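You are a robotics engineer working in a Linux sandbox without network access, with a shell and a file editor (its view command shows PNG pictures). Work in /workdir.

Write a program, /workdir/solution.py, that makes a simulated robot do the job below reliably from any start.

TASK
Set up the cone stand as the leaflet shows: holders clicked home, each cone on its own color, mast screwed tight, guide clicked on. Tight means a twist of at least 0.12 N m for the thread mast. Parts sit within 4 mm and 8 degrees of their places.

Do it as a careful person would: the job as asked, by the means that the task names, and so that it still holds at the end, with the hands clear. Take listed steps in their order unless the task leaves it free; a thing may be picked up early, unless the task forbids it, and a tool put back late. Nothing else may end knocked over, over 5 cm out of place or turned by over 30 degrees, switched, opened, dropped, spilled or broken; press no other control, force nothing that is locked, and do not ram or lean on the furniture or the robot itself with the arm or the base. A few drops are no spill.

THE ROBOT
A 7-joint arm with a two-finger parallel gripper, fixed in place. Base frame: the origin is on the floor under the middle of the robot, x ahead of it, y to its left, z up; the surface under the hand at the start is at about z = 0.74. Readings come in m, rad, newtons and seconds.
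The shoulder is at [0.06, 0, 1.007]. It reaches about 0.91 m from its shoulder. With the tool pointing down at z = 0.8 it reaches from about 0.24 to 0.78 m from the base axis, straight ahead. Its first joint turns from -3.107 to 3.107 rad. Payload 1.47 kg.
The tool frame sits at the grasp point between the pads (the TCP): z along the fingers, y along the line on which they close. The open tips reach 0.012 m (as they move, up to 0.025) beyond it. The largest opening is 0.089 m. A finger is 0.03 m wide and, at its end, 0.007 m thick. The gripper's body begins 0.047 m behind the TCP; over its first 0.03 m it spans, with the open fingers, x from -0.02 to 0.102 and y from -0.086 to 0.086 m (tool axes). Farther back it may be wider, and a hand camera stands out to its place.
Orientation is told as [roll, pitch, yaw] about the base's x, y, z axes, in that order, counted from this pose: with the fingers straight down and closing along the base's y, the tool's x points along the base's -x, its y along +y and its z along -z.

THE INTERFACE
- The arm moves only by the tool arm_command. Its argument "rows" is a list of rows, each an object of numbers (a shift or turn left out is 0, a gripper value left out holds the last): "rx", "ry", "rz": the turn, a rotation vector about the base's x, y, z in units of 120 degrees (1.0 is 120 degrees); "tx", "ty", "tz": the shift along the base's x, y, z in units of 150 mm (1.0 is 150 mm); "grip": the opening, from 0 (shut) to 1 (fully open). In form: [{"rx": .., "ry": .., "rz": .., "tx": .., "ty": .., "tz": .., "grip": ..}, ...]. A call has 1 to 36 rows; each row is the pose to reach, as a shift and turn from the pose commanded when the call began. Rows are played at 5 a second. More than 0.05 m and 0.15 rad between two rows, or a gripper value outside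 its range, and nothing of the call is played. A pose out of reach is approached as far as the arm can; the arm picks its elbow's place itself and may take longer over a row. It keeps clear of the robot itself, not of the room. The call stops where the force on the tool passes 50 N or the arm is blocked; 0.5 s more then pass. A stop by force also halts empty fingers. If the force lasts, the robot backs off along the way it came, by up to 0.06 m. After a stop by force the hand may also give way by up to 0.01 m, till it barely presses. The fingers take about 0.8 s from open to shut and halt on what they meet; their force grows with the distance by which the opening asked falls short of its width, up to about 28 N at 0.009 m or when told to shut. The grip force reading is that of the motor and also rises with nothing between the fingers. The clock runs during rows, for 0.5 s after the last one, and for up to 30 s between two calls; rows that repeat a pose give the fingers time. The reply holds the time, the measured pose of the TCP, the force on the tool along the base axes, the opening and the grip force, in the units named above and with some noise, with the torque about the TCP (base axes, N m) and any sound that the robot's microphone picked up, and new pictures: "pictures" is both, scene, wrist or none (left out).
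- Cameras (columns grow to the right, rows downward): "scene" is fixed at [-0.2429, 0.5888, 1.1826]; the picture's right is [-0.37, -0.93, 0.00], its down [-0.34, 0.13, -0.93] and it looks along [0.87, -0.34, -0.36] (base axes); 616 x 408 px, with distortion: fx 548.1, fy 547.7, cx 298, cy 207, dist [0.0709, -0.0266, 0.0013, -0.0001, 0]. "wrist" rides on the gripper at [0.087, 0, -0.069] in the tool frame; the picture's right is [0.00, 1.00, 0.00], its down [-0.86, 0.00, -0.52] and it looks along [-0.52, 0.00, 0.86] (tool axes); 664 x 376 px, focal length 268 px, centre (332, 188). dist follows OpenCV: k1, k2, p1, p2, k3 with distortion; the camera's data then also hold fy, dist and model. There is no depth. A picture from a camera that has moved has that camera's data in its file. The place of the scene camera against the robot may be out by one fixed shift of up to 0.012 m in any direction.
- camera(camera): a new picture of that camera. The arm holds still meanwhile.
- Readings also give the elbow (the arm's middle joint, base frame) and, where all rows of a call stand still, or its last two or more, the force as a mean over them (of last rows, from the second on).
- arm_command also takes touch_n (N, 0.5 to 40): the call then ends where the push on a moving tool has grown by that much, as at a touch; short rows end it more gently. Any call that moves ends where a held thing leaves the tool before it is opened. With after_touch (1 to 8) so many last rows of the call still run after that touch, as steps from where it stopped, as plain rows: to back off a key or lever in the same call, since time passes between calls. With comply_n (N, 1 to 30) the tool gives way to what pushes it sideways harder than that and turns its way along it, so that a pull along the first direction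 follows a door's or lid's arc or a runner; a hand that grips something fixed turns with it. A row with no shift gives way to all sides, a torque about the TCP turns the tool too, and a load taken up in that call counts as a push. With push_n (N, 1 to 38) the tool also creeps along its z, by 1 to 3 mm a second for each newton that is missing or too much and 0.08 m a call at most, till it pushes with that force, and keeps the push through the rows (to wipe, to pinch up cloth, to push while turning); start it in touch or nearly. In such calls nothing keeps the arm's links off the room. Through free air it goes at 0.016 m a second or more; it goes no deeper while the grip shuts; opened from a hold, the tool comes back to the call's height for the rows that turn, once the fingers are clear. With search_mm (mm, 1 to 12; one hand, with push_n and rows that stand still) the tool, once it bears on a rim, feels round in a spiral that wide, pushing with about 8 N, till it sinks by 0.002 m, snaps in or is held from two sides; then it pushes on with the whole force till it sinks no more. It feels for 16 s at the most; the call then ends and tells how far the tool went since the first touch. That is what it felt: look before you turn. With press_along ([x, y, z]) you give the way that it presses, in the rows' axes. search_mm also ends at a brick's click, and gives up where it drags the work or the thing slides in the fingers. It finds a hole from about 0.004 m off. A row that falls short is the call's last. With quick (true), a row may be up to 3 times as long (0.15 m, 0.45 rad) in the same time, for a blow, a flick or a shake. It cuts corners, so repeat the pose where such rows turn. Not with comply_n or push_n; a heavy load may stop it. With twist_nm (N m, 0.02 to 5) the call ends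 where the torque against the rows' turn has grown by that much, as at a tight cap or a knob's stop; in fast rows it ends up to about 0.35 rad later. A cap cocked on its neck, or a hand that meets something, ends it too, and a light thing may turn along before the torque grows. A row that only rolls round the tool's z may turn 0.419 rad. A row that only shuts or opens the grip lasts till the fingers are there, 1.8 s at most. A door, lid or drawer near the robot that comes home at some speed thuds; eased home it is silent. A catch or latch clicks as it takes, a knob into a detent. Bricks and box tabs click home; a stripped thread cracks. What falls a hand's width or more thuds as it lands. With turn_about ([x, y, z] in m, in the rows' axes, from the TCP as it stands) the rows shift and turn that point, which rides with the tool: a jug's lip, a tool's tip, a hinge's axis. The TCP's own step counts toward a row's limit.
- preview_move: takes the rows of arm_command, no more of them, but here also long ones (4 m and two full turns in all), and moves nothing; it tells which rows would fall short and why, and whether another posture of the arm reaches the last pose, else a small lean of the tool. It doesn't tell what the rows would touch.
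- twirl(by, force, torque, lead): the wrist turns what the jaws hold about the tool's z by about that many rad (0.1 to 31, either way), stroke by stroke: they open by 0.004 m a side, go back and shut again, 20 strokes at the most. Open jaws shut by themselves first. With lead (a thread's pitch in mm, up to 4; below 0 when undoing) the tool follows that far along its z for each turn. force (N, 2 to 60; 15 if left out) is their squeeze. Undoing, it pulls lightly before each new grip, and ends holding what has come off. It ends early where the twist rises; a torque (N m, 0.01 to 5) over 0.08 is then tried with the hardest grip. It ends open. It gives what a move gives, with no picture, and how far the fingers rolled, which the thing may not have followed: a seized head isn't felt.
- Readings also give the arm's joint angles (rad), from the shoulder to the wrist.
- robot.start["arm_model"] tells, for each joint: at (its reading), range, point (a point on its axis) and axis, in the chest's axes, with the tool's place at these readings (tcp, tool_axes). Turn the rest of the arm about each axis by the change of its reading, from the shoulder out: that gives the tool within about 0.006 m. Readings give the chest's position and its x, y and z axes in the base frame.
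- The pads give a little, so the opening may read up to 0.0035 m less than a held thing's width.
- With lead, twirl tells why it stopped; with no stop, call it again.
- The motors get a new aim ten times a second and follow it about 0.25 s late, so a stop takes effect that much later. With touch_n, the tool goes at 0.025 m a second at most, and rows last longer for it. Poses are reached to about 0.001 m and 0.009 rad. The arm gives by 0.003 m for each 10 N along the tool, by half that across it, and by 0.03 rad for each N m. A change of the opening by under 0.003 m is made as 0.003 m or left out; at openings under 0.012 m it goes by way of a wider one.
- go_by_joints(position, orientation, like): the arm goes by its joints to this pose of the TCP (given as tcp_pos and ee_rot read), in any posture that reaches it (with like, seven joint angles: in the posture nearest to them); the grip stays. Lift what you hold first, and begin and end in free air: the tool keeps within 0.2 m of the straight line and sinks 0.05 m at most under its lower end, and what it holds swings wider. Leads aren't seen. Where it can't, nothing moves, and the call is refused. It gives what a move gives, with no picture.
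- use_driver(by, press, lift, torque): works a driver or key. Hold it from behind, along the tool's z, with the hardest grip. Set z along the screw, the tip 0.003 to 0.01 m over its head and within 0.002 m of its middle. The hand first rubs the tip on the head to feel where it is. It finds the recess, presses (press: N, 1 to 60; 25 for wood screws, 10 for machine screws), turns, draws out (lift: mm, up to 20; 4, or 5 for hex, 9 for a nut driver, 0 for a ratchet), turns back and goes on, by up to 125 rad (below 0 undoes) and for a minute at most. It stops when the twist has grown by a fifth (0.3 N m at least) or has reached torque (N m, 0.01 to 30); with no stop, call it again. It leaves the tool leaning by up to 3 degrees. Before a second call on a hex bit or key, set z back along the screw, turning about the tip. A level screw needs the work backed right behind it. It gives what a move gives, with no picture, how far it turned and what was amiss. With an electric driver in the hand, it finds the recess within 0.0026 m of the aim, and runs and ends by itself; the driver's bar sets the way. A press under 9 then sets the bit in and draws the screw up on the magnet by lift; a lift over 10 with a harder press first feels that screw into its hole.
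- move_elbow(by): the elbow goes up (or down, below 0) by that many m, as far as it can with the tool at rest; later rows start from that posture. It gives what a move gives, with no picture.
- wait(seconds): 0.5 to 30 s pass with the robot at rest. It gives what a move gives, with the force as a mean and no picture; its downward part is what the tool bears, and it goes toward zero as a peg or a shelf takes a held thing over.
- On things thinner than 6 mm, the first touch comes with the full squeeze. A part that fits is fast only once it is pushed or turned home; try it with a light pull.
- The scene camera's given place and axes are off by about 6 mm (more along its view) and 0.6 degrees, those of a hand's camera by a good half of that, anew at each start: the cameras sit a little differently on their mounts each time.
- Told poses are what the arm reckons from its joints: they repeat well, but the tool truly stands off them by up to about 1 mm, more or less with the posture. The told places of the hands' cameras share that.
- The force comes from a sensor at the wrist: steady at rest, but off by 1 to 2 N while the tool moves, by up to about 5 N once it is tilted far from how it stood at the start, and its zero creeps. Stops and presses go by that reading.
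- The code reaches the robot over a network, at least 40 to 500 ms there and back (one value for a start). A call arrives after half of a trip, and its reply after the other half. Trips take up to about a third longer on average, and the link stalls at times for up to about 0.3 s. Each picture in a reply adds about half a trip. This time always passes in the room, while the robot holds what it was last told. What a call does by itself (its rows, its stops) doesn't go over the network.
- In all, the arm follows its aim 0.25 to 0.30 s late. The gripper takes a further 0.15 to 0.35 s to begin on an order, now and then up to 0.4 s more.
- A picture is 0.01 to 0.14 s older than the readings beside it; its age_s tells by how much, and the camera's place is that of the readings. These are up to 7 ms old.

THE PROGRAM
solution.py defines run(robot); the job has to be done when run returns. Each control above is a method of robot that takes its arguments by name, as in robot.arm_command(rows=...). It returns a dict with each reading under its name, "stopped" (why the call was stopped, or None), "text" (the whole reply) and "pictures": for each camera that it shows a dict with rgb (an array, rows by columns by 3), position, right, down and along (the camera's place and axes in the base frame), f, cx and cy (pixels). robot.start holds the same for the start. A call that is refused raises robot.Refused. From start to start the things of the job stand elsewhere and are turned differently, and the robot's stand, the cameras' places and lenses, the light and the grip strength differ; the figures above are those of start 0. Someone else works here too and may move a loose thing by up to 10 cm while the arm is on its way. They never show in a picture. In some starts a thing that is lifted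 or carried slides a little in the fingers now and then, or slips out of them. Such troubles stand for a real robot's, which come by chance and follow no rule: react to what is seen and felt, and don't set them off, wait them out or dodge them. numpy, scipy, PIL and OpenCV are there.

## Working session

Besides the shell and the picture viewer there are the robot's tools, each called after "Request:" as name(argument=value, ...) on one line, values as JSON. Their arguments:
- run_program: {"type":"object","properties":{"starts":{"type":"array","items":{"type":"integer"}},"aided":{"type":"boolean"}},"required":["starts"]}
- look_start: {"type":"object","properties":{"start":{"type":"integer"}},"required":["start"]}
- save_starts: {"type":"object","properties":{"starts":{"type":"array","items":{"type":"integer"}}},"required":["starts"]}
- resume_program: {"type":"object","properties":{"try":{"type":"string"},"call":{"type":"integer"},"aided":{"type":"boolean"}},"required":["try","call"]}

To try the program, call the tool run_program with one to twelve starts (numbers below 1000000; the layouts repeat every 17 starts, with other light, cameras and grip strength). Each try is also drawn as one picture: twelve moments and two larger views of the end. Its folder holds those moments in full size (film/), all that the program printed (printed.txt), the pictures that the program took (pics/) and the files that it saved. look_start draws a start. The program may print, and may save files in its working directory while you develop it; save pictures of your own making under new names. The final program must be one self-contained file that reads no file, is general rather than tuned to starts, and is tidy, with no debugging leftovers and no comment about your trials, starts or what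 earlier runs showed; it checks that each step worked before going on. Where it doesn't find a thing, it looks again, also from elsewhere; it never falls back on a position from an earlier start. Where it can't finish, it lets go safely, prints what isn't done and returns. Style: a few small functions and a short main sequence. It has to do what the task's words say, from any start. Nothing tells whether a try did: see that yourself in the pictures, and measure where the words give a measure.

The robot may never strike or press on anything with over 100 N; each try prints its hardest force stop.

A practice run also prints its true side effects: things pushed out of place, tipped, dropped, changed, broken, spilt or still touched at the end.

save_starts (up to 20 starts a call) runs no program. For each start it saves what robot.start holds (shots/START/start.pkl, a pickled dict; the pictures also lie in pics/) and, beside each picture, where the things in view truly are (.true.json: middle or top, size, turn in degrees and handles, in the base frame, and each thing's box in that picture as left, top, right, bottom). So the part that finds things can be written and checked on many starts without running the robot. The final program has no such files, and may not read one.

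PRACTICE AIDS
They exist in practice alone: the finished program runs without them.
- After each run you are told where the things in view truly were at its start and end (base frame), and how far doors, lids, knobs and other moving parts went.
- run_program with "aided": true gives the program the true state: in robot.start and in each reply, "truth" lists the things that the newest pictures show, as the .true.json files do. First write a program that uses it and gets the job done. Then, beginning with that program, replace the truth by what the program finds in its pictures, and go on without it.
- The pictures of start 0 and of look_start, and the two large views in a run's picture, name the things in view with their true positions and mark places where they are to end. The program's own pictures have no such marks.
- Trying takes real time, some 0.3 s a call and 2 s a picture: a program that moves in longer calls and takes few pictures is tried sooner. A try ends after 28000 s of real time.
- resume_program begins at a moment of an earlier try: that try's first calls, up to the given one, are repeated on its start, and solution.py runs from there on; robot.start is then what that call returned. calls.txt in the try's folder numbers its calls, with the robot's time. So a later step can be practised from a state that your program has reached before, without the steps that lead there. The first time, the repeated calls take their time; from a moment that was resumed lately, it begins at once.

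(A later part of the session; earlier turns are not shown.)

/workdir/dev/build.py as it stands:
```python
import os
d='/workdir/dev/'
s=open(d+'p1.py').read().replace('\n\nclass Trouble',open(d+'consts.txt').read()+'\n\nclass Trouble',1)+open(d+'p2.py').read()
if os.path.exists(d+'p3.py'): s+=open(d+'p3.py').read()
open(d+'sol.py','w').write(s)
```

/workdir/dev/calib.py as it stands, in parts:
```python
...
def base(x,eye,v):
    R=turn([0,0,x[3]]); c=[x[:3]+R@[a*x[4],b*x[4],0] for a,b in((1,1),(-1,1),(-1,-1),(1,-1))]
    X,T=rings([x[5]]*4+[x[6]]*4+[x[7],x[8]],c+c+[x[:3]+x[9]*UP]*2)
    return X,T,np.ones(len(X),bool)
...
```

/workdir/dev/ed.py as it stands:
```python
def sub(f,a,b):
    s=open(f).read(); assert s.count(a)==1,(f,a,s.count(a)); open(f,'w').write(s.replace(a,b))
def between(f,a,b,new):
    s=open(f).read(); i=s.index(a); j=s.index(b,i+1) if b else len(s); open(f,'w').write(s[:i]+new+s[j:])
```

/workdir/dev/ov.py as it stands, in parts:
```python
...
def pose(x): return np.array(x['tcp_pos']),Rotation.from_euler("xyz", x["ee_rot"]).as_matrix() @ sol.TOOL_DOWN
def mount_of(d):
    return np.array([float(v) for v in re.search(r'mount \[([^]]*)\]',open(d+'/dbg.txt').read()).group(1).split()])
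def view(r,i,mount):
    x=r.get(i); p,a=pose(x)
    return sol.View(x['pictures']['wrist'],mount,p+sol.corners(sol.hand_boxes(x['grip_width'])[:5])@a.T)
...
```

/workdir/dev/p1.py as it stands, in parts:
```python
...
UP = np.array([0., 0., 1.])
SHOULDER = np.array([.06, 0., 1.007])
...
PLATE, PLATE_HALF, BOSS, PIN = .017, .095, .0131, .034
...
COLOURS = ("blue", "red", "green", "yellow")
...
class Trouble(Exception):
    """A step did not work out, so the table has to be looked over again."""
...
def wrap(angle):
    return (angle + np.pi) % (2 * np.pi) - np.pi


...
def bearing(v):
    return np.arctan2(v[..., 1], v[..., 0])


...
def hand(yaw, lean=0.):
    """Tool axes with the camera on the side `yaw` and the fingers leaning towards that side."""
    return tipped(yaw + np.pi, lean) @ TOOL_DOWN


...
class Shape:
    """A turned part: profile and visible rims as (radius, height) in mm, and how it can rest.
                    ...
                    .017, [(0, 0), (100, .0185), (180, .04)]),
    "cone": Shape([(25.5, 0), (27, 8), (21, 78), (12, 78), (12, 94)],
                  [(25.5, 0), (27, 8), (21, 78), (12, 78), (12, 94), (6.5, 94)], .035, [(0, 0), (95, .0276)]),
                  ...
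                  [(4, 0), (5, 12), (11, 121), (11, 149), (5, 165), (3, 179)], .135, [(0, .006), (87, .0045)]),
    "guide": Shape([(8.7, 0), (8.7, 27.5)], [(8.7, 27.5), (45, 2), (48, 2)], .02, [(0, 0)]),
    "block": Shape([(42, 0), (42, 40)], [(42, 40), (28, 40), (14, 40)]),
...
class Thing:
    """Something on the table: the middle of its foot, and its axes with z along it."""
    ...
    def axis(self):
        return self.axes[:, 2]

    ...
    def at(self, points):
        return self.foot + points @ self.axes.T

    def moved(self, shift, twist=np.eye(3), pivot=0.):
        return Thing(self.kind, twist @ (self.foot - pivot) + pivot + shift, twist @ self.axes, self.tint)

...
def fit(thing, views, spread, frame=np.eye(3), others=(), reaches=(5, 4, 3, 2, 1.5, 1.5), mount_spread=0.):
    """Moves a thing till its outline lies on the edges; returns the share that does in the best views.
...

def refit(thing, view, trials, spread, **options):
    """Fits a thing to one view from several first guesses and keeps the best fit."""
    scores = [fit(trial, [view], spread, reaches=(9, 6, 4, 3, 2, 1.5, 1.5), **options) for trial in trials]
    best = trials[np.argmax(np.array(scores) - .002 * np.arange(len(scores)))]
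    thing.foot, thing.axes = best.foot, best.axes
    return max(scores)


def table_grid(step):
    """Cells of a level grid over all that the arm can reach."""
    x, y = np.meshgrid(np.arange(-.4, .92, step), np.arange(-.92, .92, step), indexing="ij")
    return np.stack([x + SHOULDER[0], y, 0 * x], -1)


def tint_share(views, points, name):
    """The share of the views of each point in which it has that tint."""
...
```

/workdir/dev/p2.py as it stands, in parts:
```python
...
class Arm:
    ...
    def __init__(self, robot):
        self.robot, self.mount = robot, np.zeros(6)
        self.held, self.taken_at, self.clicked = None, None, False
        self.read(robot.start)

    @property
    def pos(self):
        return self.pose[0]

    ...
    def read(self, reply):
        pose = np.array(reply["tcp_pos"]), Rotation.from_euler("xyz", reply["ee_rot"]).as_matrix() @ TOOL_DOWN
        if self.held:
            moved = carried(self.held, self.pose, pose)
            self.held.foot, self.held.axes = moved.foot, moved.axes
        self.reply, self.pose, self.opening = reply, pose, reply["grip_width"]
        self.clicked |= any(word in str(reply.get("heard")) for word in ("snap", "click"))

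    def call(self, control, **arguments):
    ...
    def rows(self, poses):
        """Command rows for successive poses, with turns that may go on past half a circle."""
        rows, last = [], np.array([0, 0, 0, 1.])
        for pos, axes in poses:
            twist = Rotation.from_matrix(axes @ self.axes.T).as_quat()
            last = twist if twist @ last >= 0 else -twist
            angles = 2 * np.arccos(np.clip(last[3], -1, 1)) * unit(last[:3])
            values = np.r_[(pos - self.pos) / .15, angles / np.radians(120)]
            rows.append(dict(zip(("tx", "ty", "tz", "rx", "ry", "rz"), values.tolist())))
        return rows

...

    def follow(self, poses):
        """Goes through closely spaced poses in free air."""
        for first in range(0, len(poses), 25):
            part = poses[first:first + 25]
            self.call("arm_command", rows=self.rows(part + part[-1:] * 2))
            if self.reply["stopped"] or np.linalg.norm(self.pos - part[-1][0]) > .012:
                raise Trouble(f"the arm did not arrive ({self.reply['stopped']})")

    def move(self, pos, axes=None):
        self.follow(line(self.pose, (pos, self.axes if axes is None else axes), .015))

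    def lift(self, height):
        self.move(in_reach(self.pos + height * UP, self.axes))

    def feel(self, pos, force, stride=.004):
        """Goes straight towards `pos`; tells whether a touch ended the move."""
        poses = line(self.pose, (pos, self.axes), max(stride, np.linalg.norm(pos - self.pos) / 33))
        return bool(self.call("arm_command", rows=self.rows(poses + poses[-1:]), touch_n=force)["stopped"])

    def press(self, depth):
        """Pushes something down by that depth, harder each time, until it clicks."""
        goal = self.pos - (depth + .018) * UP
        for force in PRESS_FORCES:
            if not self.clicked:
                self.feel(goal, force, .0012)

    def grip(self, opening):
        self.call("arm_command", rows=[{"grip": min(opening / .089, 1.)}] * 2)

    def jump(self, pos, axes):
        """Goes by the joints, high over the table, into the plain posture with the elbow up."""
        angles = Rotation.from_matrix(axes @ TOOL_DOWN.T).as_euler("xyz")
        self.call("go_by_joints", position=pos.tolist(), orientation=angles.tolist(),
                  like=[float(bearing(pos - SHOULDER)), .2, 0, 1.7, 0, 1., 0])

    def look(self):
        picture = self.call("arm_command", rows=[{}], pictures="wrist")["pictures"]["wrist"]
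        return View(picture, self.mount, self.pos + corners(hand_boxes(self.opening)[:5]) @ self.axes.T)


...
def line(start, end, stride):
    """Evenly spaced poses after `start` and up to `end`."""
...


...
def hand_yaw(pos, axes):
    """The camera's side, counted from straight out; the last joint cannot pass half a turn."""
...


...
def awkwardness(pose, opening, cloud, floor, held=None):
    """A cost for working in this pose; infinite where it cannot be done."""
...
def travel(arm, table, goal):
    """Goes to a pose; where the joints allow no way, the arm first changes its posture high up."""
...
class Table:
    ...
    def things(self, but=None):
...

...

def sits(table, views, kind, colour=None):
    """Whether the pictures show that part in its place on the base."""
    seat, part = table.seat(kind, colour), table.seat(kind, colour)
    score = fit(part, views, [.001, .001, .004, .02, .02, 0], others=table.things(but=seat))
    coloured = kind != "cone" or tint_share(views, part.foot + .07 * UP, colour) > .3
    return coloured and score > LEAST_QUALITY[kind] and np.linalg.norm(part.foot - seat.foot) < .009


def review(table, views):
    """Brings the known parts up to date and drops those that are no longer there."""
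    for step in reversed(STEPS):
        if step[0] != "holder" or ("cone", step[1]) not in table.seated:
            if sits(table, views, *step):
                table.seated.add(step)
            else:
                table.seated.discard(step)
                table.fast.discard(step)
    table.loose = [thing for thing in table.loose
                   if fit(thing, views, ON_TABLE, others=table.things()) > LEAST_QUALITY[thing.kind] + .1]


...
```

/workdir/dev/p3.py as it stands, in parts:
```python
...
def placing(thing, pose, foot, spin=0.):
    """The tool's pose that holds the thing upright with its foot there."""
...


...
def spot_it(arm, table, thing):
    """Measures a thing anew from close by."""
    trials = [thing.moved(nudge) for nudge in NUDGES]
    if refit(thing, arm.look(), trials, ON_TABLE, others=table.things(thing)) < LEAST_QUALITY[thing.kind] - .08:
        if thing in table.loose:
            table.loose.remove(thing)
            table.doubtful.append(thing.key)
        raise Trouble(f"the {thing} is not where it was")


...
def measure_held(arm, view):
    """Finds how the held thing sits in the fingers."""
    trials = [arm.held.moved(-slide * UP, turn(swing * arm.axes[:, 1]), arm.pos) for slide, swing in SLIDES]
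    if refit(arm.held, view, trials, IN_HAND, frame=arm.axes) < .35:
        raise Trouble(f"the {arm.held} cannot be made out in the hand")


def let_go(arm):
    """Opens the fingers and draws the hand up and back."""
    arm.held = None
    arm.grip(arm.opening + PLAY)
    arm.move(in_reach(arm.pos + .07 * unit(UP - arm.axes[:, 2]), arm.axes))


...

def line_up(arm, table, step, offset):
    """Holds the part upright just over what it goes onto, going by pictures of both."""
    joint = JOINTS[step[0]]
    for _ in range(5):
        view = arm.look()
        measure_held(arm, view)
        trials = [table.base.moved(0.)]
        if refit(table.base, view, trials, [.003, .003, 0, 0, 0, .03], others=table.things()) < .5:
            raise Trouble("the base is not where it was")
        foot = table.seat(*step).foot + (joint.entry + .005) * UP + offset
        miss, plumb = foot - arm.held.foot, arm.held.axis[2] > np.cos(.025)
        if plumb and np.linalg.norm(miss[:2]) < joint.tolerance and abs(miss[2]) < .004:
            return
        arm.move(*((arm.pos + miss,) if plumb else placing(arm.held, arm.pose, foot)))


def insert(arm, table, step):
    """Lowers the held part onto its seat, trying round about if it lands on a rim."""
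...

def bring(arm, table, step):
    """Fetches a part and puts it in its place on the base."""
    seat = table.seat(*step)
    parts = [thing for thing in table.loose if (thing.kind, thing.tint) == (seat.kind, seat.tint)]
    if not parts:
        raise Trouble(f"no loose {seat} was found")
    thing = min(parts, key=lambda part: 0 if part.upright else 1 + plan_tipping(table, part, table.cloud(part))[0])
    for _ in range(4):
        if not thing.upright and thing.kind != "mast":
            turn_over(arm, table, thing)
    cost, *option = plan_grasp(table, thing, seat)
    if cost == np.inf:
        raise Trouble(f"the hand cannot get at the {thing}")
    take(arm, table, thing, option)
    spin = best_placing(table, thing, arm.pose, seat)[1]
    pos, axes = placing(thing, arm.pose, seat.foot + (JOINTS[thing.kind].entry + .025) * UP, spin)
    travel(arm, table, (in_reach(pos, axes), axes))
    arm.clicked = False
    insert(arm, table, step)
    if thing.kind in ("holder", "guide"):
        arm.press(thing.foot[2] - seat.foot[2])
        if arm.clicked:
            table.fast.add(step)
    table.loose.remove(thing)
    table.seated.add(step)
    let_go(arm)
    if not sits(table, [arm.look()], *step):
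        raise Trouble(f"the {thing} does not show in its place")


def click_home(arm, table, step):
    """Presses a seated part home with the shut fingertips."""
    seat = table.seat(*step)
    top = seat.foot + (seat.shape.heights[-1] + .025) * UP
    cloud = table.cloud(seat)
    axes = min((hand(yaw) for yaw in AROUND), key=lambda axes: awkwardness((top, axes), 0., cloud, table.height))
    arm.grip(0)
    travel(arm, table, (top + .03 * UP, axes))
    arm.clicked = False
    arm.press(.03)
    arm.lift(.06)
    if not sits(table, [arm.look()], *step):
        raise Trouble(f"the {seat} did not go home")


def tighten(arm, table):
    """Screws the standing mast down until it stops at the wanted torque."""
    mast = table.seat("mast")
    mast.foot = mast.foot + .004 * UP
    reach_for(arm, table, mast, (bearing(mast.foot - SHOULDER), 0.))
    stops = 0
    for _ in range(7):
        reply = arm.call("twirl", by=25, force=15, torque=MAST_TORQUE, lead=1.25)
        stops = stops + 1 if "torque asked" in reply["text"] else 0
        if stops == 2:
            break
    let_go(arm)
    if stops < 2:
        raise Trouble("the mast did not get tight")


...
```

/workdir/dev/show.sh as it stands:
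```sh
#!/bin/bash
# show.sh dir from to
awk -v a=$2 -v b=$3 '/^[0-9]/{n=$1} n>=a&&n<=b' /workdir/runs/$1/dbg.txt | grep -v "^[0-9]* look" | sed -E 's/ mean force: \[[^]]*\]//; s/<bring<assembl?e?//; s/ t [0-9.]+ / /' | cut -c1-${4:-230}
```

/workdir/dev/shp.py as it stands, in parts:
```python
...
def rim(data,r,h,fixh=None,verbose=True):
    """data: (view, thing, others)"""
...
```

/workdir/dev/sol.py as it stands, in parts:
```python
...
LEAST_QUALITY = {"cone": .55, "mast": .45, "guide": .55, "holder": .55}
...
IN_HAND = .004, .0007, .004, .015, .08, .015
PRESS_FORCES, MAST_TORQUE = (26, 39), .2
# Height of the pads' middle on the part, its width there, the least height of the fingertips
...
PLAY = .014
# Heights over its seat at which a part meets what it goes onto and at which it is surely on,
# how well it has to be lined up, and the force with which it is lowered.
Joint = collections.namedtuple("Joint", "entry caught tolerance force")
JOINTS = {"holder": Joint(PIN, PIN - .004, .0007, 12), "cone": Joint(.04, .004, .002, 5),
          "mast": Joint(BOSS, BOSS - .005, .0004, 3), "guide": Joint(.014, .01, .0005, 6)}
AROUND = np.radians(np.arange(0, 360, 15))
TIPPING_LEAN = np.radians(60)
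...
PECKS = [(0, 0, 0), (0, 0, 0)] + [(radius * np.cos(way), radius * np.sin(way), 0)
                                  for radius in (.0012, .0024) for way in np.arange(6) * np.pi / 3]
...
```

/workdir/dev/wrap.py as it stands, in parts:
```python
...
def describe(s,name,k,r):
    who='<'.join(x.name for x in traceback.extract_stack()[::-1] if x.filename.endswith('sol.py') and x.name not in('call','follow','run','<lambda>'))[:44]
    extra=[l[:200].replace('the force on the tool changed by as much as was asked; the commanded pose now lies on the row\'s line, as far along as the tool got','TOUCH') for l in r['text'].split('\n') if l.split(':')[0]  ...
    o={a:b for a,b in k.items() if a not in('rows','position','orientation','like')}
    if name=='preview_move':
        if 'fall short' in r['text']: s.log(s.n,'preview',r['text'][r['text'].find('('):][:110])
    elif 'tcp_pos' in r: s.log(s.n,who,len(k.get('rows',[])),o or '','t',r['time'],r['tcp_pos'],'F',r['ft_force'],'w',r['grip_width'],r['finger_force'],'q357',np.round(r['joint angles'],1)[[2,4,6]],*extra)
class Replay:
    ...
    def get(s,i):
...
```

View /tmp/o.png

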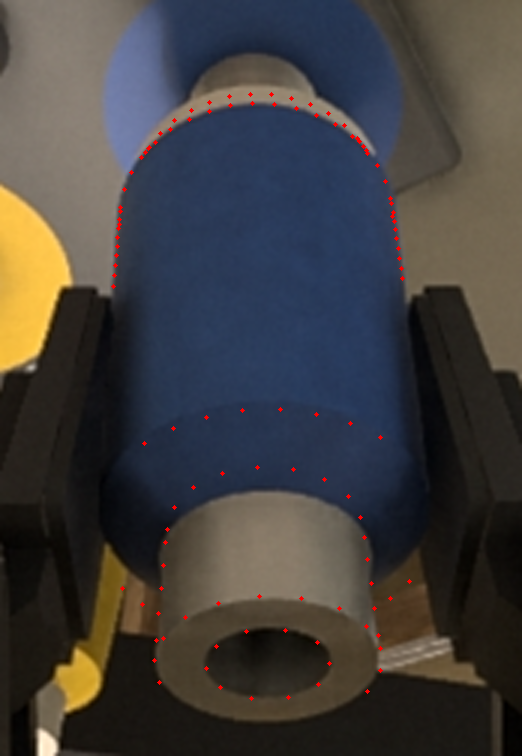

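```bash
cd /workdir/dev; python3 - <<'E'
from ed import *
between('p1.py','    "cone": Shape(','    "guide": Shape','''    "cone": Shape([(26, 0), (25, 2), (27.2, 9.5), (21, 75.7), (12.3, 84), (12.1, 93.8)],
                  [(26, 0), (27.2, 9.5), (21, 75.7), (12.3, 84), (12.1, 93.8), (6.6, 93.8)],
                  .035, [(0, 0), (95, .0278)]),
    "mast": Shape([(4, 0), (4, 12), (4.6, 12), (4.6, 121.6), (10.9, 121.6), (10.9, 149), (4.7, 149), (4.7, 165),
                   (2.9, 165), (2.9, 178.6)],
                  [(4, 0), (4.6, 12), (10.9, 121.6), (10.9, 149), (4.7, 165), (2.7, 178.6)],
                  .135, [(0, .005), (87, .0045)]),
''')
sub('p2.py','''    coloured = kind != "cone" or tint_share(views, part.foot + .07 * UP, colour) > .3
    return coloured and score > LEAST_QUALITY[kind] and np.linalg.norm(part.foot - seat.foot) < .009''','''    tint = max(COLOURS, key=lambda name: tint_share(views, part.at(part.shape.skin), name).mean())
    in_place = score > LEAST_QUALITY[kind] and np.linalg.norm(part.foot - seat.foot) < .009
    return in_place and (kind != "cone" or tint == colour)''')
between('p2.py','    def follow(self','    def move(self','''    def follow(self, poses):
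        """Goes through closely spaced poses in free air."""
        for first in range(0, len(poses), 25):
            part = poses[first:first + 25]
            self.call("arm_command", rows=self.rows(part + part[-1:] * 2))
            if not self.reply["stopped"] and .004 < np.linalg.norm(self.pos - part[-1][0]) < .03:
                self.call("arm_command", rows=self.rows(line(self.pose, part[-1], .015) + part[-1:]))
            if self.reply["stopped"] or np.linalg.norm(self.pos - part[-1][0]) > .012:
                raise Trouble(f"the arm did not arrive ({self.reply['stopped']})")

''')
between('p2.py','    def press(self','    def grip(self','')
sub('consts.txt','(26, 39)','(26, 37)')
sub('consts.txt','"holder": Joint(PIN, PIN - .004, .0007, 12)','"holder": Joint(PIN, PIN - .005, .0005, 10)')
sub('p3.py','''    arm.clicked = False
    insert(arm, table, step)
    if thing.kind in ("holder", "guide"):
        arm.press(thing.foot[2] - seat.foot[2])
        if arm.clicked:
            table.fast.add(step)
''','''    arm.clicked = False
    insert(arm, table, step)
''')
between('p3.py','def click_home','def tighten','''def click_home(arm, table, step):
    """Presses a part home with the shut fingertips, harder if no click is heard."""
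    seat = table.seat(*step)
    top = seat.foot + (seat.shape.heights[-1] + .025) * UP
    cloud, now = table.cloud(seat), bearing(arm.pos - SHOULDER) + hand_yaw(*arm.pose)
    yaw = min(now + AROUND, key=lambda yaw: awkwardness((top, hand(yaw)), 0., cloud, table.height) + abs(wrap(yaw - now)))
    travel(arm, table, (top + .03 * UP, hand(yaw)))
    arm.grip(0)
    for force in PRESS_FORCES:
        if not arm.feel(top - .02 * UP, force, .0012) or arm.pos[2] < top[2] - .004:
            raise Trouble(f"the {seat} was not under the fingers")
        if arm.clicked:
            break
    proud = arm.pos[2] - top[2]
    arm.lift(.06)
    if not (arm.clicked or proud < .0015) or not sits(table, [arm.look()], *step):
        raise Trouble(f"the {seat} did not go home")


''')
E
python3 build.py; python3 - <<'E'
from shp import *
d='../runs/019_start1'; r=Replay(d); m=mount_of(d)
data=[]
for i,f in ((321,[.53,.159,.8215]),(323,[.53,.1588,.8015]),(325,[.53,.1588,.8012])):
    v=view(r,i,m); p,a=pose(r.get(i)); B=Thing('cone',np.array(f)); print(refit(B,v,[B.moved(0.)],IN_HAND,frame=a),B.foot,B.axis); data.append((v,B,[]))
for i,f in ((314,[.3483,.3209,.7391]),(329,[.53,.159,.7561])):
    v=view(r,i,m); B=Thing('cone',np.array(f)); print(refit(B,v,[B.moved(0.)],[.003,.003,0,0,0,0]),B.foot,B.axis); data.append((v,B,[]))
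for a in [(26, 0), (27.2, 9.5), (21, 75.7), (12.3, 84), (12.1, 93.8), (6.6, 93.8)]: rim(data,a[0]/1e3,a[1]/1e3)
E
echo 2 > maxtrouble
```

```text
0.8887166138690312 [0.5308 0.1593 0.8212] [-0.0097 -0.0048  0.9999]
0.8804143799752097 [0.5307 0.1589 0.8003] [-0.0106 -0.0038  0.9999]
0.8562520008925744 [0.5307 0.1589 0.7989] [-0.0388 -0.0083  0.9992]
0.873099142312613 [0.3482 0.3208 0.7391] [0. 0. 1.]
0.8192247447415125 [0.5289 0.1588 0.7561] [0. 0. 1.]
rim r 26.74 h 0.72  sd [0.06 0.21] n 164 w 0.66 rms 0.35
rim r 27.24 h 10.25  sd [0.03 0.12] n 194 w 0.80 rms 0.29
rim r 20.92 h 75.64  sd [0.02 0.03] n 209 w 0.71 rms 0.32
rim r 12.90 h 83.42  sd [0.03 0.07] n 220 w 0.28 rms 0.74
rim r 12.02 h 93.79  sd [0.02 0.02] n 294 w 0.71 rms 0.34
rim r 6.78 h 93.78  sd [0.01 0.01] n 354 w 0.89 rms 0.21
```

Request:
run_program(starts=[1])

```text
start 1: the program ran to its end; ended at 447 s after 235 calls; force stops 0; side effects: stand holder2 is still touched; picture: runs/020_start1/film.png
truly, at the start (base frame, m): cone stand base middle [0.53, 0.233, 0.765], turned -45.0 degrees; yellow serger cone middle [0.368, 0.183, 0.787], turned -171.0 degrees; green serger cone middle [0.626, 0.041, 0.787], turned 143.0 degrees; red serger cone middle [0.419, 0.379, 0.787], turned -50.0 degrees; blue serger cone middle [0.349, 0.322, 0.787], turned -151.0 degrees; thread mast middle [0.77, 0.054, 0.835], turned -160.0 degrees; thread guide middle [0.751, 0.209, 0.754], turned -142.0 degrees; cone holder middle [0.653, 0.335, 0.755], turned 39.0 degrees; cone holder middle [0.57, 0.478, 0.755], turned 107.0 degrees; cone holder middle [0.41, 0.529, 0.755], turned -168.0 degrees; cone holder middle [0.44, 0.112, 0.755], turned -63.0 degrees; leaflet middle [0.772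, 0.492, 0.873], turned -49.0 degrees
truly, at the end (base frame, m): cone stand base middle [0.53, 0.233, 0.765], turned -45.0 degrees; yellow serger cone middle [0.368, 0.183, 0.787], turned -171.0 degrees; green serger cone middle [0.626, 0.041, 0.787], turned 143.0 degrees; red serger cone middle [0.419, 0.379, 0.787], turned -50.0 degrees; blue serger cone middle [0.349, 0.322, 0.787], turned -151.0 degrees; thread mast middle [0.77, 0.054, 0.835], turned -160.0 degrees; thread guide middle [0.751, 0.209, 0.754], turned -142.0 degrees; cone holder middle [0.653, 0.335, 0.755], turned 39.0 degrees; cone holder middle [0.57, 0.478, 0.755], turned 107.0 degrees; cone holder middle [0.531, 0.158, 0.817], turned 143.0 degrees; cone holder middle [0.53, 0.16, 0.777], turned 174.0 degrees; mast block middle [0.77, 0.054, 0.76], turned -70.0 degrees; leaflet middle [0.772, 0.492, 0.873], turned -49.0 degrees
[92] Looking again: the holder does not show in its place.
[235] Looking again: the holder did not go on.
```

```bash
cd /workdir; dev/show.sh 020_start1 76 93 200 | cut -c1-190; echo ...; grep -A12 SURVEY runs/020_start1/dbg.txt | sed -n 14,40p | cut -c1-200; dev/show.sh 020_start1 120 128 | grep sits
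```

```text
76 move<lift<take 6  [0.5383, 0.0487, 0.8171] F [0.0, 0.0, 0.0] w 0.0313 28.5 q357 [ 1.1 -0.7  0. ]
78 travel 14  [0.5284, 0.1585, 0.8422] F [0.4, -0.1, 0.1] w 0.0313 28.3 q357 [ 1.1 -0.6  0.5]
    fit measure_held holder [0.5292 0.1583 0.8147] d [ 0.3 -0.3  0.3] turn 0.2 tilt 0.2 q 1.00
    fit line_up base [0.5293 0.2327 0.7564] d [-0.2  0.2  0. ] turn 0.0 tilt 0.0 q 0.95
80 move<line_up<insert 4  [0.5281, 0.1591, 0.8235] F [0.3, -0.1, 0.2] w 0.0313 27.6 q357 [ 1.1 -0.6  0.5]
    fit measure_held holder [0.5289 0.159  0.7964] d [0.2 0.1 0.1] turn 0.3 tilt 0.2 q 1.00
    fit line_up base [0.5293 0.2329 0.7564] d [-0.   0.2  0. ] turn 0.0 tilt 0.0 q 0.95
82 move<line_up<insert 3  [0.5288, 0.1601, 0.8224] F [0.2, -0.3, 0.2] w 0.0313 27.9 q357 [ 1.  -0.6  0.5]
    fit measure_held holder [0.5297 0.1598 0.7948] d [ 0.1 -0.1 -0.3] turn 0.1 tilt 0.2 q 0.97
    fit line_up base [0.5293 0.2327 0.7564] d [ 0.  -0.2  0. ] turn 0.0 tilt 0.0 q 0.95
84 move<line_up<insert 3  [0.5289, 0.1589, 0.8222] F [0.3, -0.2, 0.1] w 0.0313 28.3 q357 [ 1.  -0.6  0.5]
    fit measure_held holder [0.53   0.1589 0.7947] d [0.1 0.2 0.1] turn 0.1 tilt 0.3 q 0.97
    fit line_up base [0.5295 0.2328 0.7564] d [0.2 0.1 0. ] turn 0.0 tilt 0.0 q 0.95
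86 move<line_up<insert 3  [0.528, 0.1591, 0.823] F [0.4, -0.3, 0.2] w 0.0313 28.0 q357 [ 1.1 -0.6  0.5]
    fit measure_held holder [0.5292 0.1586 0.7958] d [ 0.2 -0.5  0.2] turn 0.1 tilt 0.3 q 0.97
    fit line_up base [0.5296 0.2327 0.7564] d [ 0.1 -0.1  0. ] turn 0.0 tilt 0.0 q 0.95
88 move<line_up<insert 3  [0.5281, 0.1599, 0.823] F [0.3, -0.6, 0.2] w 0.0313 28.0 q357 [ 1.1 -0.6  0.5]
89 feel<insert 31 {'touch_n': 10} [0.5289, 0.1593, 0.7969] F [0.3, -0.7, 0.5] w 0.0309 27.6 q357 [ 1.  -0.7  0.5] stopped in row 22: TOUCH
90 grip<let_go 2  [0.5288, 0.1601, 0.7969] F [0.3, -0.5, 0.4] w 0.0447 0.0 q357 [ 1.  -0.7  0.5]
91 move<let_go 7  [0.5283, 0.1596, 0.8672] F [0.1, -0.2, 0.0] w 0.0447 0.1 q357 [ 1.1 -0.5  0.4]
    fit sits holder [0.5299 0.1586 0.7596] d [ 0.3 -0.6  3.2] turn 0.6 tilt 0.6 q 0.35
  PRINT Looking again: the holder does not show in its place.
93 grip<let_go<free_hand 2  [0.5283, 0.1596, 0.8671] F [0.0, -0.2, 0.0] w 0.0588 0.1 q357 [ 1.1 -0.5  0.4]
...
--
  SURVEY None cpu 14 mount [-0.0024  0.0001 -0.0035 -0.005   0.0092  0.0015] [] leaflet [0.7557 0.4768 0.8744] spots 167
      blue cone [0.348 0.321 0.774] 0
      red cone [0.419 0.379 0.774] 0
      green cone [0.625 0.04  0.774] 0
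      yellow cone [0.367 0.183 0.775] 0
      mast [0.769 0.052 0.879] 0
      guide [0.75  0.208 0.758] 0
      holder [0.571 0.474 0.755] 99
      holder [0.413 0.529 0.754] 98
      holder [0.65  0.332 0.754] 99
132 grip<reach_for<take<turn_over<bring<assemble 2  t 274.7 [0.2208, 0.3225, 1.0601] F [0.8, -0.2, 0.0] w 0.0456 0.1 q357 [ 0.5  0.5 -0.5] mean force: [0.81, -0.24, 0.02]
134 travel<reach_for<take<turn_over<bring<assemb 27  t 281.0 [0.3609, 0.4839, 1.0597] F [0.4, -0.1, 0.4] w 0.0456 0.1 q357 [ 0.4 -0.  -2.3] mean force: [0.36, 0.0, 0.65]
135 travel<reach_for<take<turn_over<bring<assemb 19  t 285.6 [0.4091, 0.529, 0.8451] F [0.0, -0.2, -0.1] w 0.0456 0.1 q357 [ 0.3 -0.6 -1.9] mean force: [0.18, -0.1, -0.46]
```

```bash
cd /workdir/dev; python3 - <<'E'
from shp import *
r=Replay('../runs/020_start1')
cmd=None
for i in list(range(78,90))+list(range(160,200)):
    n,k,x=r.L[i]
    if n!='arm_command' : continue
    p=np.array(x['tcp_pos'])
    if cmd is None or x['stopped'] or i==160: cmd=p.copy(); print(i,'sync'); continue
    row=k['rows'][-1]; d=.15*np.array([row.get(a,0) for a in('tx','ty','tz')]); cmd=cmd+d
    print(i,len(k['rows']),'d',(d*1e3).round(1),'err',((p-cmd)*1e3).round(1),x['time'],np.array(x['ee_rot']))
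E
```

```text
78 sync
79 1 d [0. 0. 0.] err [ 0.   0.  -0.1] 178.5 [ 0.002  0.009 -2.873]
80 4 d [  0.    0.9 -19.4] err [-0.3 -0.3  0.7] 180.2 [ 0.     0.    -2.873]
81 1 d [0. 0. 0.] err [-0.3 -0.3  0.8] 181.2 [ 0.     0.    -2.873]
82 3 d [ 0.3  0.4 -1. ] err [0.1 0.3 0.5] 182.7 [ 0.     0.    -2.873]
83 1 d [0. 0. 0.] err [0.1 0.3 0.5] 183.6 [ 0.     0.    -2.873]
84 3 d [-0.4 -0.7  0.6] err [ 0.6 -0.2 -0.2] 185.2 [ 0.     0.    -2.873]
85 1 d [0. 0. 0.] err [ 0.7 -0.2 -0.2] 186.1 [ 0.     0.    -2.873]
86 3 d [-0.5  0.4  0.6] err [ 0.2 -0.4 -0.1] 187.6 [ 0.     0.    -2.873]
87 1 d [0. 0. 0.] err [ 0.2 -0.4 -0.1] 188.5 [ 0.     0.    -2.873]
88 3 d [ 0.4  0.6 -0.4] err [-0.1 -0.2  0.3] 190.0 [ 0.     0.    -2.873]
89 sync
160 sync
161 3 d [-0.9  0.4 -0.8] err [ 0.4 -0.3  0.5] 348.5 [ 0.002  0.014 -2.885]
162 1 d [0. 0. 0.] err [ 0.4 -0.3  0.5] 349.4 [ 0.002  0.014 -2.885]
163 sync
164 3 d [0.  0.  0.4] err [-0.9  0.2 -0.4] 352.6 [-0.002  0.002 -2.88 ]
165 1 d [0. 0. 0.] err [-0.9  0.2 -0.4] 353.5 [-0.002  0.002 -2.88 ]
166 3 d [ 2.3 -0.9 -0.8] err [-1.   0.3  0.5] 355.1 [-0.002  0.002 -2.88 ]
167 1 d [0. 0. 0.] err [-1.   0.3  0.5] 356.0 [-0.002  0.002 -2.88 ]
168 sync
169 3 d [0.  0.  0.4] err [ 0.1  0.3 -0.3] 359.3 [-0.002  0.002 -2.88 ]
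170 1 d [0. 0. 0.] err [ 0.   0.3 -0.3] 360.2 [-0.002  0.002 -2.88 ]
171 3 d [ 1.1 -0.3 -0.6] err [ 0.1 -0.3  0.2] 361.7 [-0.002  0.002 -2.88 ]
172 1 d [0. 0. 0.] err [ 0.1 -0.4  0.2] 362.6 [-0.002  0.002 -2.88 ]
173 3 d [ 0.2  0.5 -0.4] err [-0.1 -0.9  0.6] 364.2 [-0.002  0.002 -2.88 ]
174 1 d [0. 0. 0.] err [-0.1 -0.9  0.6] 365.1 [-0.002  0.002 -2.88 ]
175 sync
176 3 d [0.  0.  0.6] err [ 0.1  0.1 -0.6] 368.5 [-0.002  0.002 -2.88 ]
177 1 d [0. 0. 0.] err [ 0.1  0.1 -0.6] 369.4 [-0.002  0.002 -2.88 ]
178 3 d [-0.5  1.5 -0.4] err [ 0.2  0.7 -0.1] 370.9 [-0.002  0.002 -2.88 ]
179 1 d [0. 0. 0.] err [ 0.1  0.7 -0.1] 371.8 [-0.002  0.002 -2.88 ]
180 3 d [-0.4 -0.5 -0.7] err [-0.2  1.1  0.8] 373.3 [-0.003  0.004 -2.878]
181 1 d [0. 0. 0.] err [-0.1  1.   0.8] 374.2 [-0.003  0.002 -2.878]
182 sync
183 3 d [0.  0.  0.3] err [ 0.1  0.4 -0.3] 377.5 [-0.002  0.002 -2.88 ]
184 1 d [0. 0. 0.] err [ 0.1  0.4 -0.3] 378.4 [-0.002  0.002 -2.88 ]
185 3 d [-1.  -0.1 -0.7] err [0.1 0.4 0.1] 380.0 [-0.002  0.002 -2.88 ]
186 1 d [0. 0. 0.] err [0.2 0.3 0.1] 380.9 [-0.002  0.002 -2.88 ]
187 sync
188 3 d [0.  0.  0.3] err [ 0.   0.  -0.3] 384.1 [-0.002  0.002 -2.88 ]
189 1 d [0. 0. 0.] err [ 0.   0.  -0.3] 385.1 [-0.002  0.002 -2.88 ]
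190 3 d [-0.6 -1.1 -0.6] err [-0.1 -0.2  0.4] 386.6 [-0.002  0.002 -2.88 ]
191 1 d [0. 0. 0.] err [-0.1 -0.1  0.4] 387.5 [-0.002  0.002 -2.88 ]
192 sync
193 3 d [0.  0.  0.1] err [ 0.   0.  -0.1] 390.8 [-0.002  0.002 -2.88 ]
194 1 d [0. 0. 0.] err [ 0.   0.  -0.1] 391.7 [-0.002  0.002 -2.88 ]
195 3 d [ 0.7 -0.9 -0.8] err [0.3 0.3 0.7] 393.2 [-0.003  0.002 -2.88 ]
196 1 d [0. 0. 0.] err [0.3 0.2 0.7] 394.1 [-0.003  0.002 -2.88 ]
197 sync
198 3 d [0.  0.  0.4] err [ 0.   0.3 -0.4] 397.5 [-0.002  0.002 -2.88 ]
199 1 d [0. 0. 0.] err [ 0.   0.3 -0.4] 398.4 [-0.002  0.002 -2.88 ]
```

```bash
cd /workdir/dev; python3 - <<'E'
from ed import *
sub('p2.py','''        self.read(robot.start)
''','''        self.read(robot.start)
        self.aim = self.pos
''')
sub('p2.py','values = np.r_[(pos - self.pos) / .15','values = np.r_[(pos - self.aim) / .15')
between('p2.py','    def follow(self','    def move(self','''    def play(self, poses, **options):
        """Plays poses and keeps track of the commanded place, which each move misses a little."""
        rows, self.aim = self.rows(poses), poses[-1][0]
        try:
            return self.call("arm_command", rows=rows, **options)["stopped"]
        finally:
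            miss = self.pos - self.aim
            self.aim = self.aim + np.where(np.abs(miss) > .0015, 1, .2) * miss

    def follow(self, poses):
        """Goes through closely spaced poses in free air."""
        for first in range(0, len(poses), 25):
            part = poses[first:first + 25]
            if self.play(part + part[-1:] * 2) or np.linalg.norm(self.pos - part[-1][0]) > .02:
                raise Trouble(f"the arm did not arrive ({self.reply['stopped']})")

''')
between('p2.py','    def feel(self','    def grip(self','''    def feel(self, pos, force, stride=.004):
        """Goes straight down towards `pos`; tells whether a touch ended the move."""
        above = np.r_[pos[:2], self.pos[2]], self.axes
        poses = line(above, (pos, self.axes), max(stride, abs(pos[2] - self.pos[2]) / 32))
        return bool(self.play([above] + poses + poses[-1:], touch_n=force))

''')
sub('p2.py','''0, 1.7, 0, 1., 0])
''','''0, 1.7, 0, 1., 0])
        self.aim = pos
''')
between('p2.py','def sits(','def review(','''def sits(table, views, kind, colour=None):
    """How high over its seat the pictures show that part, or None if it is not on."""
    seat, others = table.seat(kind, colour), table.things(but=table.seat(kind, colour))
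    part = seat.moved(0.)
    trials = [seat.moved(height * UP) for height in np.arange(0, JOINTS[kind].caught, .005)]
    score = refit(part, views, trials, [.001, .001, .003, .02, .02, 0], others=others)
    tint = max(COLOURS, key=lambda name: tint_share(views, part.at(part.shape.skin), name).mean())
    shift = part.foot - seat.foot
    on = score > LEAST_QUALITY[kind] and np.linalg.norm(shift[:2]) < .004 and -.004 < shift[2] < JOINTS[kind].caught + .002
    return shift[2] if on and (kind != "cone" or tint == colour) else None


''')
sub('p2.py','''            if sits(table, views, *step):
                table.seated.add(step)
            else:
                table.seated.discard(step)
                table.fast.discard(step)
''','''            height = sits(table, views, *step)
            (table.seated.discard if height is None else table.seated.add)(step)
            if height is None or height > HOME[step[0]]:
                table.fast.discard(step)
''')
sub('consts.txt','AROUND =','HOME = {"holder": .0018, "cone": .006, "mast": .003, "guide": .003}\nAROUND =')
between('p1.py','def refit(','def table_grid','''def refit(thing, views, trials, spread, **options):
    """Fits a thing from several first guesses and keeps the best fit."""
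    scores = [fit(trial, views, spread, reaches=(8, 5, 4, 3, 2, 1.5, 1.5), **options) for trial in trials]
    best = trials[np.argmax(np.array(scores) - .002 * np.arange(len(scores)))]
    thing.foot, thing.axes = best.foot, best.axes
    return max(scores)


''')
sub('p3.py','refit(thing, arm.look(), trials','refit(thing, [arm.look()], trials')
sub('p3.py','refit(arm.held, view, trials','refit(arm.held, [view], trials')
between('p3.py','def line_up','def bring','''def line_up(arm, table, step):
    """Holds the part upright just over what it goes onto; returns the tool's place for that."""
    for _ in range(4):
        view = arm.look()
        measure_held(arm, view)
        if refit(table.base, [view], [table.base.moved(0.)], [.003, .003, 0, 0, 0, .03], others=table.things()) < .5:
            raise Trouble("the base is not where it was")
        foot = table.seat(*step).foot + (JOINTS[step[0]].entry + .005) * UP
        miss, plumb = foot - arm.held.foot, arm.held.axis[2] > np.cos(JOINTS[step[0]].lean)
        if plumb and np.linalg.norm(miss) < .003:
            break
        arm.move(*((arm.pos + miss,) if plumb else placing(arm.held, arm.pose, foot)))
    return arm.pos + foot - arm.held.foot


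def insert(arm, table, step):
    """Lowers the held part onto its seat, trying round about if it lands on a rim."""
    joint, level = JOINTS[step[0]], table.seat(*step).foot[2]
    for offset in PECKS:
        arm.feel(line_up(arm, table, step) + offset - (joint.entry + .01) * UP, joint.force, .0015)
        if arm.held.foot[2] - level < joint.caught:
            return
        arm.lift(level + joint.entry + .005 - arm.held.foot[2])
    raise Trouble(f"the {arm.held} did not go on")


''')
between('consts.txt','# Heights over its seat','HOME','''# Heights over its seat at which a part meets what it goes onto and at which it is surely on,
# how far it may lean, and the force with which it is lowered.
Joint = collections.namedtuple("Joint", "entry caught lean force")
JOINTS = {"holder": Joint(PIN, PIN - .005, .015, 10), "cone": Joint(.04, .004, .035, 5),
          "mast": Joint(BOSS, BOSS - .005, .015, 3), "guide": Joint(.014, .01, .025, 6)}
''')
sub('p3.py','if not sits(table, [arm.look()], *step):\n        raise Trouble(f"the {thing} does not show','if sits(table, [arm.look()], *step) is None:\n        raise Trouble(f"the {thing} does not show')
sub('p3.py','''    travel(arm, table, (top + .03 * UP, hand(yaw)))
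    arm.grip(0)
    for force in PRESS_FORCES:''','''    travel(arm, table, (top + (JOINTS[seat.kind].entry + .005) * UP, hand(yaw)))
    arm.grip(0)
    for force in PRESS_FORCES:''')
sub('p3.py','if not (arm.clicked or proud < .0015) or not sits(table, [arm.look()], *step):','height = sits(table, [arm.look()], *step)\n    if height is None or not (arm.clicked or max(proud, height) < HOME[seat.kind]):')
sub('p3.py','''    let_go(arm)
    if stops < 2:''','''    arm.aim = arm.pos
    let_go(arm)
    if stops < 2:''')
sub('wrap.py',"x.name not in('call','follow','run','<lambda>')","x.name not in('call','play','follow','run','<lambda>')")
E
python3 build.py; python3 -c "import sol"
```

```text
(no output)
```

Request:
run_program(starts=[1])

```text
start 1: the program ran to its end; ended at 650 s after 289 calls; force stops 0; side effects: stand yellow on the floor; picture: runs/021_start1/film.png
truly, at the start (base frame, m): cone stand base middle [0.53, 0.233, 0.765], turned -45.0 degrees; yellow serger cone middle [0.368, 0.183, 0.787], turned -171.0 degrees; green serger cone middle [0.626, 0.041, 0.787], turned 143.0 degrees; red serger cone middle [0.419, 0.379, 0.787], turned -50.0 degrees; blue serger cone middle [0.349, 0.322, 0.787], turned -151.0 degrees; thread mast middle [0.77, 0.054, 0.835], turned -160.0 degrees; thread guide middle [0.751, 0.209, 0.754], turned -142.0 degrees; cone holder middle [0.653, 0.335, 0.755], turned 39.0 degrees; cone holder middle [0.57, 0.478, 0.755], turned 107.0 degrees; cone holder middle [0.41, 0.529, 0.755], turned -168.0 degrees; cone holder middle [0.44, 0.112, 0.755], turned -63.0 degrees; leaflet middle [0.772, 0.492, 0.873], turned -49.0 degrees
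truly, at the end (base frame, m): cone stand base middle [0.53, 0.233, 0.765], turned -45.0 degrees; green serger cone middle [0.626, 0.041, 0.787], turned 143.0 degrees; red serger cone middle [0.419, 0.379, 0.787], turned -50.0 degrees; blue serger cone middle [0.365, 0.227, 0.762], turned 178.0 degrees; thread mast middle [0.77, 0.054, 0.835], turned -160.0 degrees; thread guide middle [0.751, 0.209, 0.754], turned -142.0 degrees; cone holder middle [0.53, 0.307, 0.777], turned 170.0 degrees; cone holder middle [0.457, 0.234, 0.777], turned -160.0 degrees; cone holder middle [0.604, 0.233, 0.777], turned 148.0 degrees; cone holder middle [0.53, 0.16, 0.777], turned -159.0 degrees
[250] Looking again: the blue cone is no longer in the hand.
[289] Looking again: the hand cannot get at the blue cone.
```

```bash
cd /workdir; grep "click_home\|insert\|sits" runs/021_start1/dbg.txt | grep "feel\|sits" | sed -E 's/ mean force: \[[^]]*\]//; s/<bring<assembl?e?//; s/ t [0-9.]+ / /' | cut -c1-170 | head -24; dev/show.sh 021_start1 240 254 330; grep -A9 SURVEY runs/021_start1/dbg.txt | tail -10 | cut -c1-200
```

```text
82 feel<insert 32 {'touch_n': 10} [0.5294, 0.1592, 0.7972] F [0.4, -0.4, 0.3] w 0.0328 27.4 q357 [ 1.  -0.7  0.5] stopped in row 23: TOUCH
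    fit sits holder [0.5293 0.1591 0.7689] d [-0.  -0.4 13. ] turn 0.4 tilt 0.4 q 0.91
89 feel<click_home<assemble 35 {'touch_n': 26} [0.5296, 0.1606, 0.8211] F [-0.2, -0.8, 1.6] w 0.0 22.9 q357 [ 1.  -0.6  0.5] heard: snap stopped in row 30: TOUCH
    fit sits holder [0.5296 0.1591 0.757 ] d [ 0.3 -0.4  1.2] turn 0.9 tilt 0.9 q 0.88
126 feel<insert 32 {'touch_n': 10} [0.6034, 0.2323, 0.8014] F [0.6, 0.6, -3.3] w 0.0315 28.0 q357 [ 0.4 -0.3  0.1] stopped in row 20: TOUCH
    fit sits holder [0.603  0.232  0.7729] d [-0.2 -0.5 17.1] turn 1.6 tilt 1.6 q 0.90
133 feel<click_home<assemble 35 {'touch_n': 26} [0.6035, 0.2331, 0.832] F [0.6, 0.3, 0.3] w 0.0 20.5 q357 [ 0.4 -0.3  0. ] stopped in row 26: TOUCH
134 feel<click_home<assemble 28 {'touch_n': 37} [0.6042, 0.2331, 0.8209] F [-1.6, -1.2, 3.2] w 0.0 21.0 q357 [ 0.4 -0.3  0.1] heard: snap stopped in row 28: TOUCH
    fit sits holder [0.6035 0.2325 0.757 ] d [ 0.3 -0.1  1.1] turn 0.9 tilt 0.9 q 0.88
176 feel<insert 32 {'touch_n': 10} [0.5294, 0.3057, 0.8015] F [1.1, 0.7, -3.7] w 0.0328 27.7 q357 [ 0.3 -0.2  0.2] stopped in row 20: TOUCH
    fit sits holder [0.5296 0.306  0.7743] d [-0.1 -0.1 18.4] turn 0.5 tilt 0.5 q 0.95
183 feel<click_home<assemble 35 {'touch_n': 26} [0.5303, 0.3067, 0.8321] F [0.4, -0.4, -0.1] w 0.0 22.5 q357 [ 0.3 -0.2  0.2] stopped in row 26: TOUCH
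184 feel<click_home<assemble 29 {'touch_n': 37} [0.5304, 0.3064, 0.8206] F [-1.5, -1.5, 3.3] w 0.0 22.0 q357 [ 0.3 -0.2  0.2] heard: snap stopped in row 29: TOUCH
    fit sits holder [0.5298 0.3061 0.757 ] d [ 0.1 -0.   1.2] turn 0.9 tilt 0.9 q 0.90
230 feel<insert 32 {'touch_n': 10} [0.4553, 0.2322, 0.8044] F [-0.8, -1.0, 3.4] w 0.0328 28.1 q357 [ 0.6 -0.2  0.2] stopped in row 19: TOUCH
    fit sits holder [0.4558 0.2323 0.7764] d [-0.1 -0.4 20.5] turn 1.8 tilt 1.8 q 0.87
237 feel<click_home<assemble 35 {'touch_n': 26} [0.4566, 0.2336, 0.8436] F [-1.5, -0.4, 3.7] w 0.0 21.4 q357 [ 0.6 -0.1  0.1] stopped in row 18: TOUCH
238 feel<click_home<assemble 35 {'touch_n': 37} [0.4563, 0.2333, 0.821] F [-1.4, -0.9, 4.3] w 0.0 22.2 q357 [ 0.6 -0.2  0.2] heard: snap stopped in row 31: TOUCH
    fit sits holder [0.456  0.2324 0.7553] d [ 0.1 -0.3 -0.6] turn 0.6 tilt 0.6 q 0.86
    fit sits holder [0.4564 0.2326 0.7572] d [ 0.2 -0.1  1.3] turn 0.3 tilt 0.3 q 0.85
    fit sits holder [0.5299 0.3062 0.7561] d [0.1 0.  0.3] turn 0.2 tilt 0.2 q 0.89
    fit sits holder [0.6034 0.2324 0.7561] d [ 0.1 -0.1  0.2] turn 0.6 tilt 0.6 q 0.88
    fit sits holder [0.5299 0.1589 0.7562] d [ 0.1 -0.2  0.4] turn 0.5 tilt 0.5 q 0.88
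    fit sits holder [0.456  0.2324 0.7553] d [ 0.1 -0.3 -0.6] turn 0.6 tilt 0.6 q 0.86
241 grip<reach_for<take 2  [0.4563, 0.2334, 0.8803] F [0.3, -0.3, -0.3] w 0.0628 0.0 q357 [ 0.6 -0.1  0.1]
243 travel<reach_for<take 12  [0.348, 0.3201, 0.8837] F [0.5, -0.2, 0.2] w 0.0628 0.1 q357 [0.7 0.  0. ]
    fit spot_it blue cone [0.3477 0.3208 0.7385] d [ 0.2 -0.5 -0.5] turn 0.4 tilt 0.3 q 0.88
245 move<reach_for<take 4  [0.3477, 0.3213, 0.8682] F [0.4, -0.2, 0.3] w 0.0628 0.1 q357 [ 0.7 -0.   0.1]
246 feel<reach_for<take 17 {'touch_n': 5} [0.348, 0.3208, 0.8081] F [0.5, -0.1, 0.1] w 0.0628 0.1 q357 [ 0.7 -0.2  0.2]
247 grip<take 2  [0.3481, 0.3209, 0.8084] F [0.5, 0.1, 0.0] w 0.046 27.8 q357 [ 0.7 -0.2  0.2]
248 move<lift<take 6  [0.3478, 0.3211, 0.8581] F [0.4, -0.2, -0.4] w 0.046 27.9 q357 [ 0.7 -0.   0.1]
250 travel 17  [0.4068, 0.2876, 0.8912] F [0.6, 0.1, 0.2] w 0.0349 0.0 q357 [ 0.7 -0.   0.1] stopped in row 6: the held thing left the tool; the commanded pose is now the measured one
  PRINT Looking again: the blue cone is no longer in the hand.
251 grip<let_go<free_hand 2  [0.4067, 0.2875, 0.891] F [0.6, 0.0, 0.3] w 0.0487 0.1 q357 [ 0.7 -0.   0.1] heard: thud
252 move<let_go<free_hand 7  [0.4066, 0.2866, 0.9612] F [0.5, -0.2, -0.1] w 0.0491 0.0 q357 [0.6 0.1 0. ]
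254 rise_clear<survey 11  [0.4064, 0.2864, 1.0806] F [0.5, 0.1, 0.0] w 0.0491 0.1 q357 [ 0.6  0.1 -0. ]
      holder [0.65  0.332 0.754] 99
--
  SURVEY None cpu 6 mount [-0.0026 -0.0002 -0.0033 -0.0052  0.0095  0.0015] [('holder', 'blue'), ('holder', 'green'), ('holder', 'red'), ('holder', 'yellow')] leaflet [0.7549 0.4764 0.8738] spots 263
      red cone [0.419 0.379 0.774] 0
      green cone [0.626 0.04  0.774] 0
      mast [0.769 0.052 0.879] 0
      guide [0.75  0.208 0.757] 0
      blue cone [0.365 0.238 0.762] 95
  PRINT Looking again: the hand cannot get at the blue cone.
cpu 58.430943636
```

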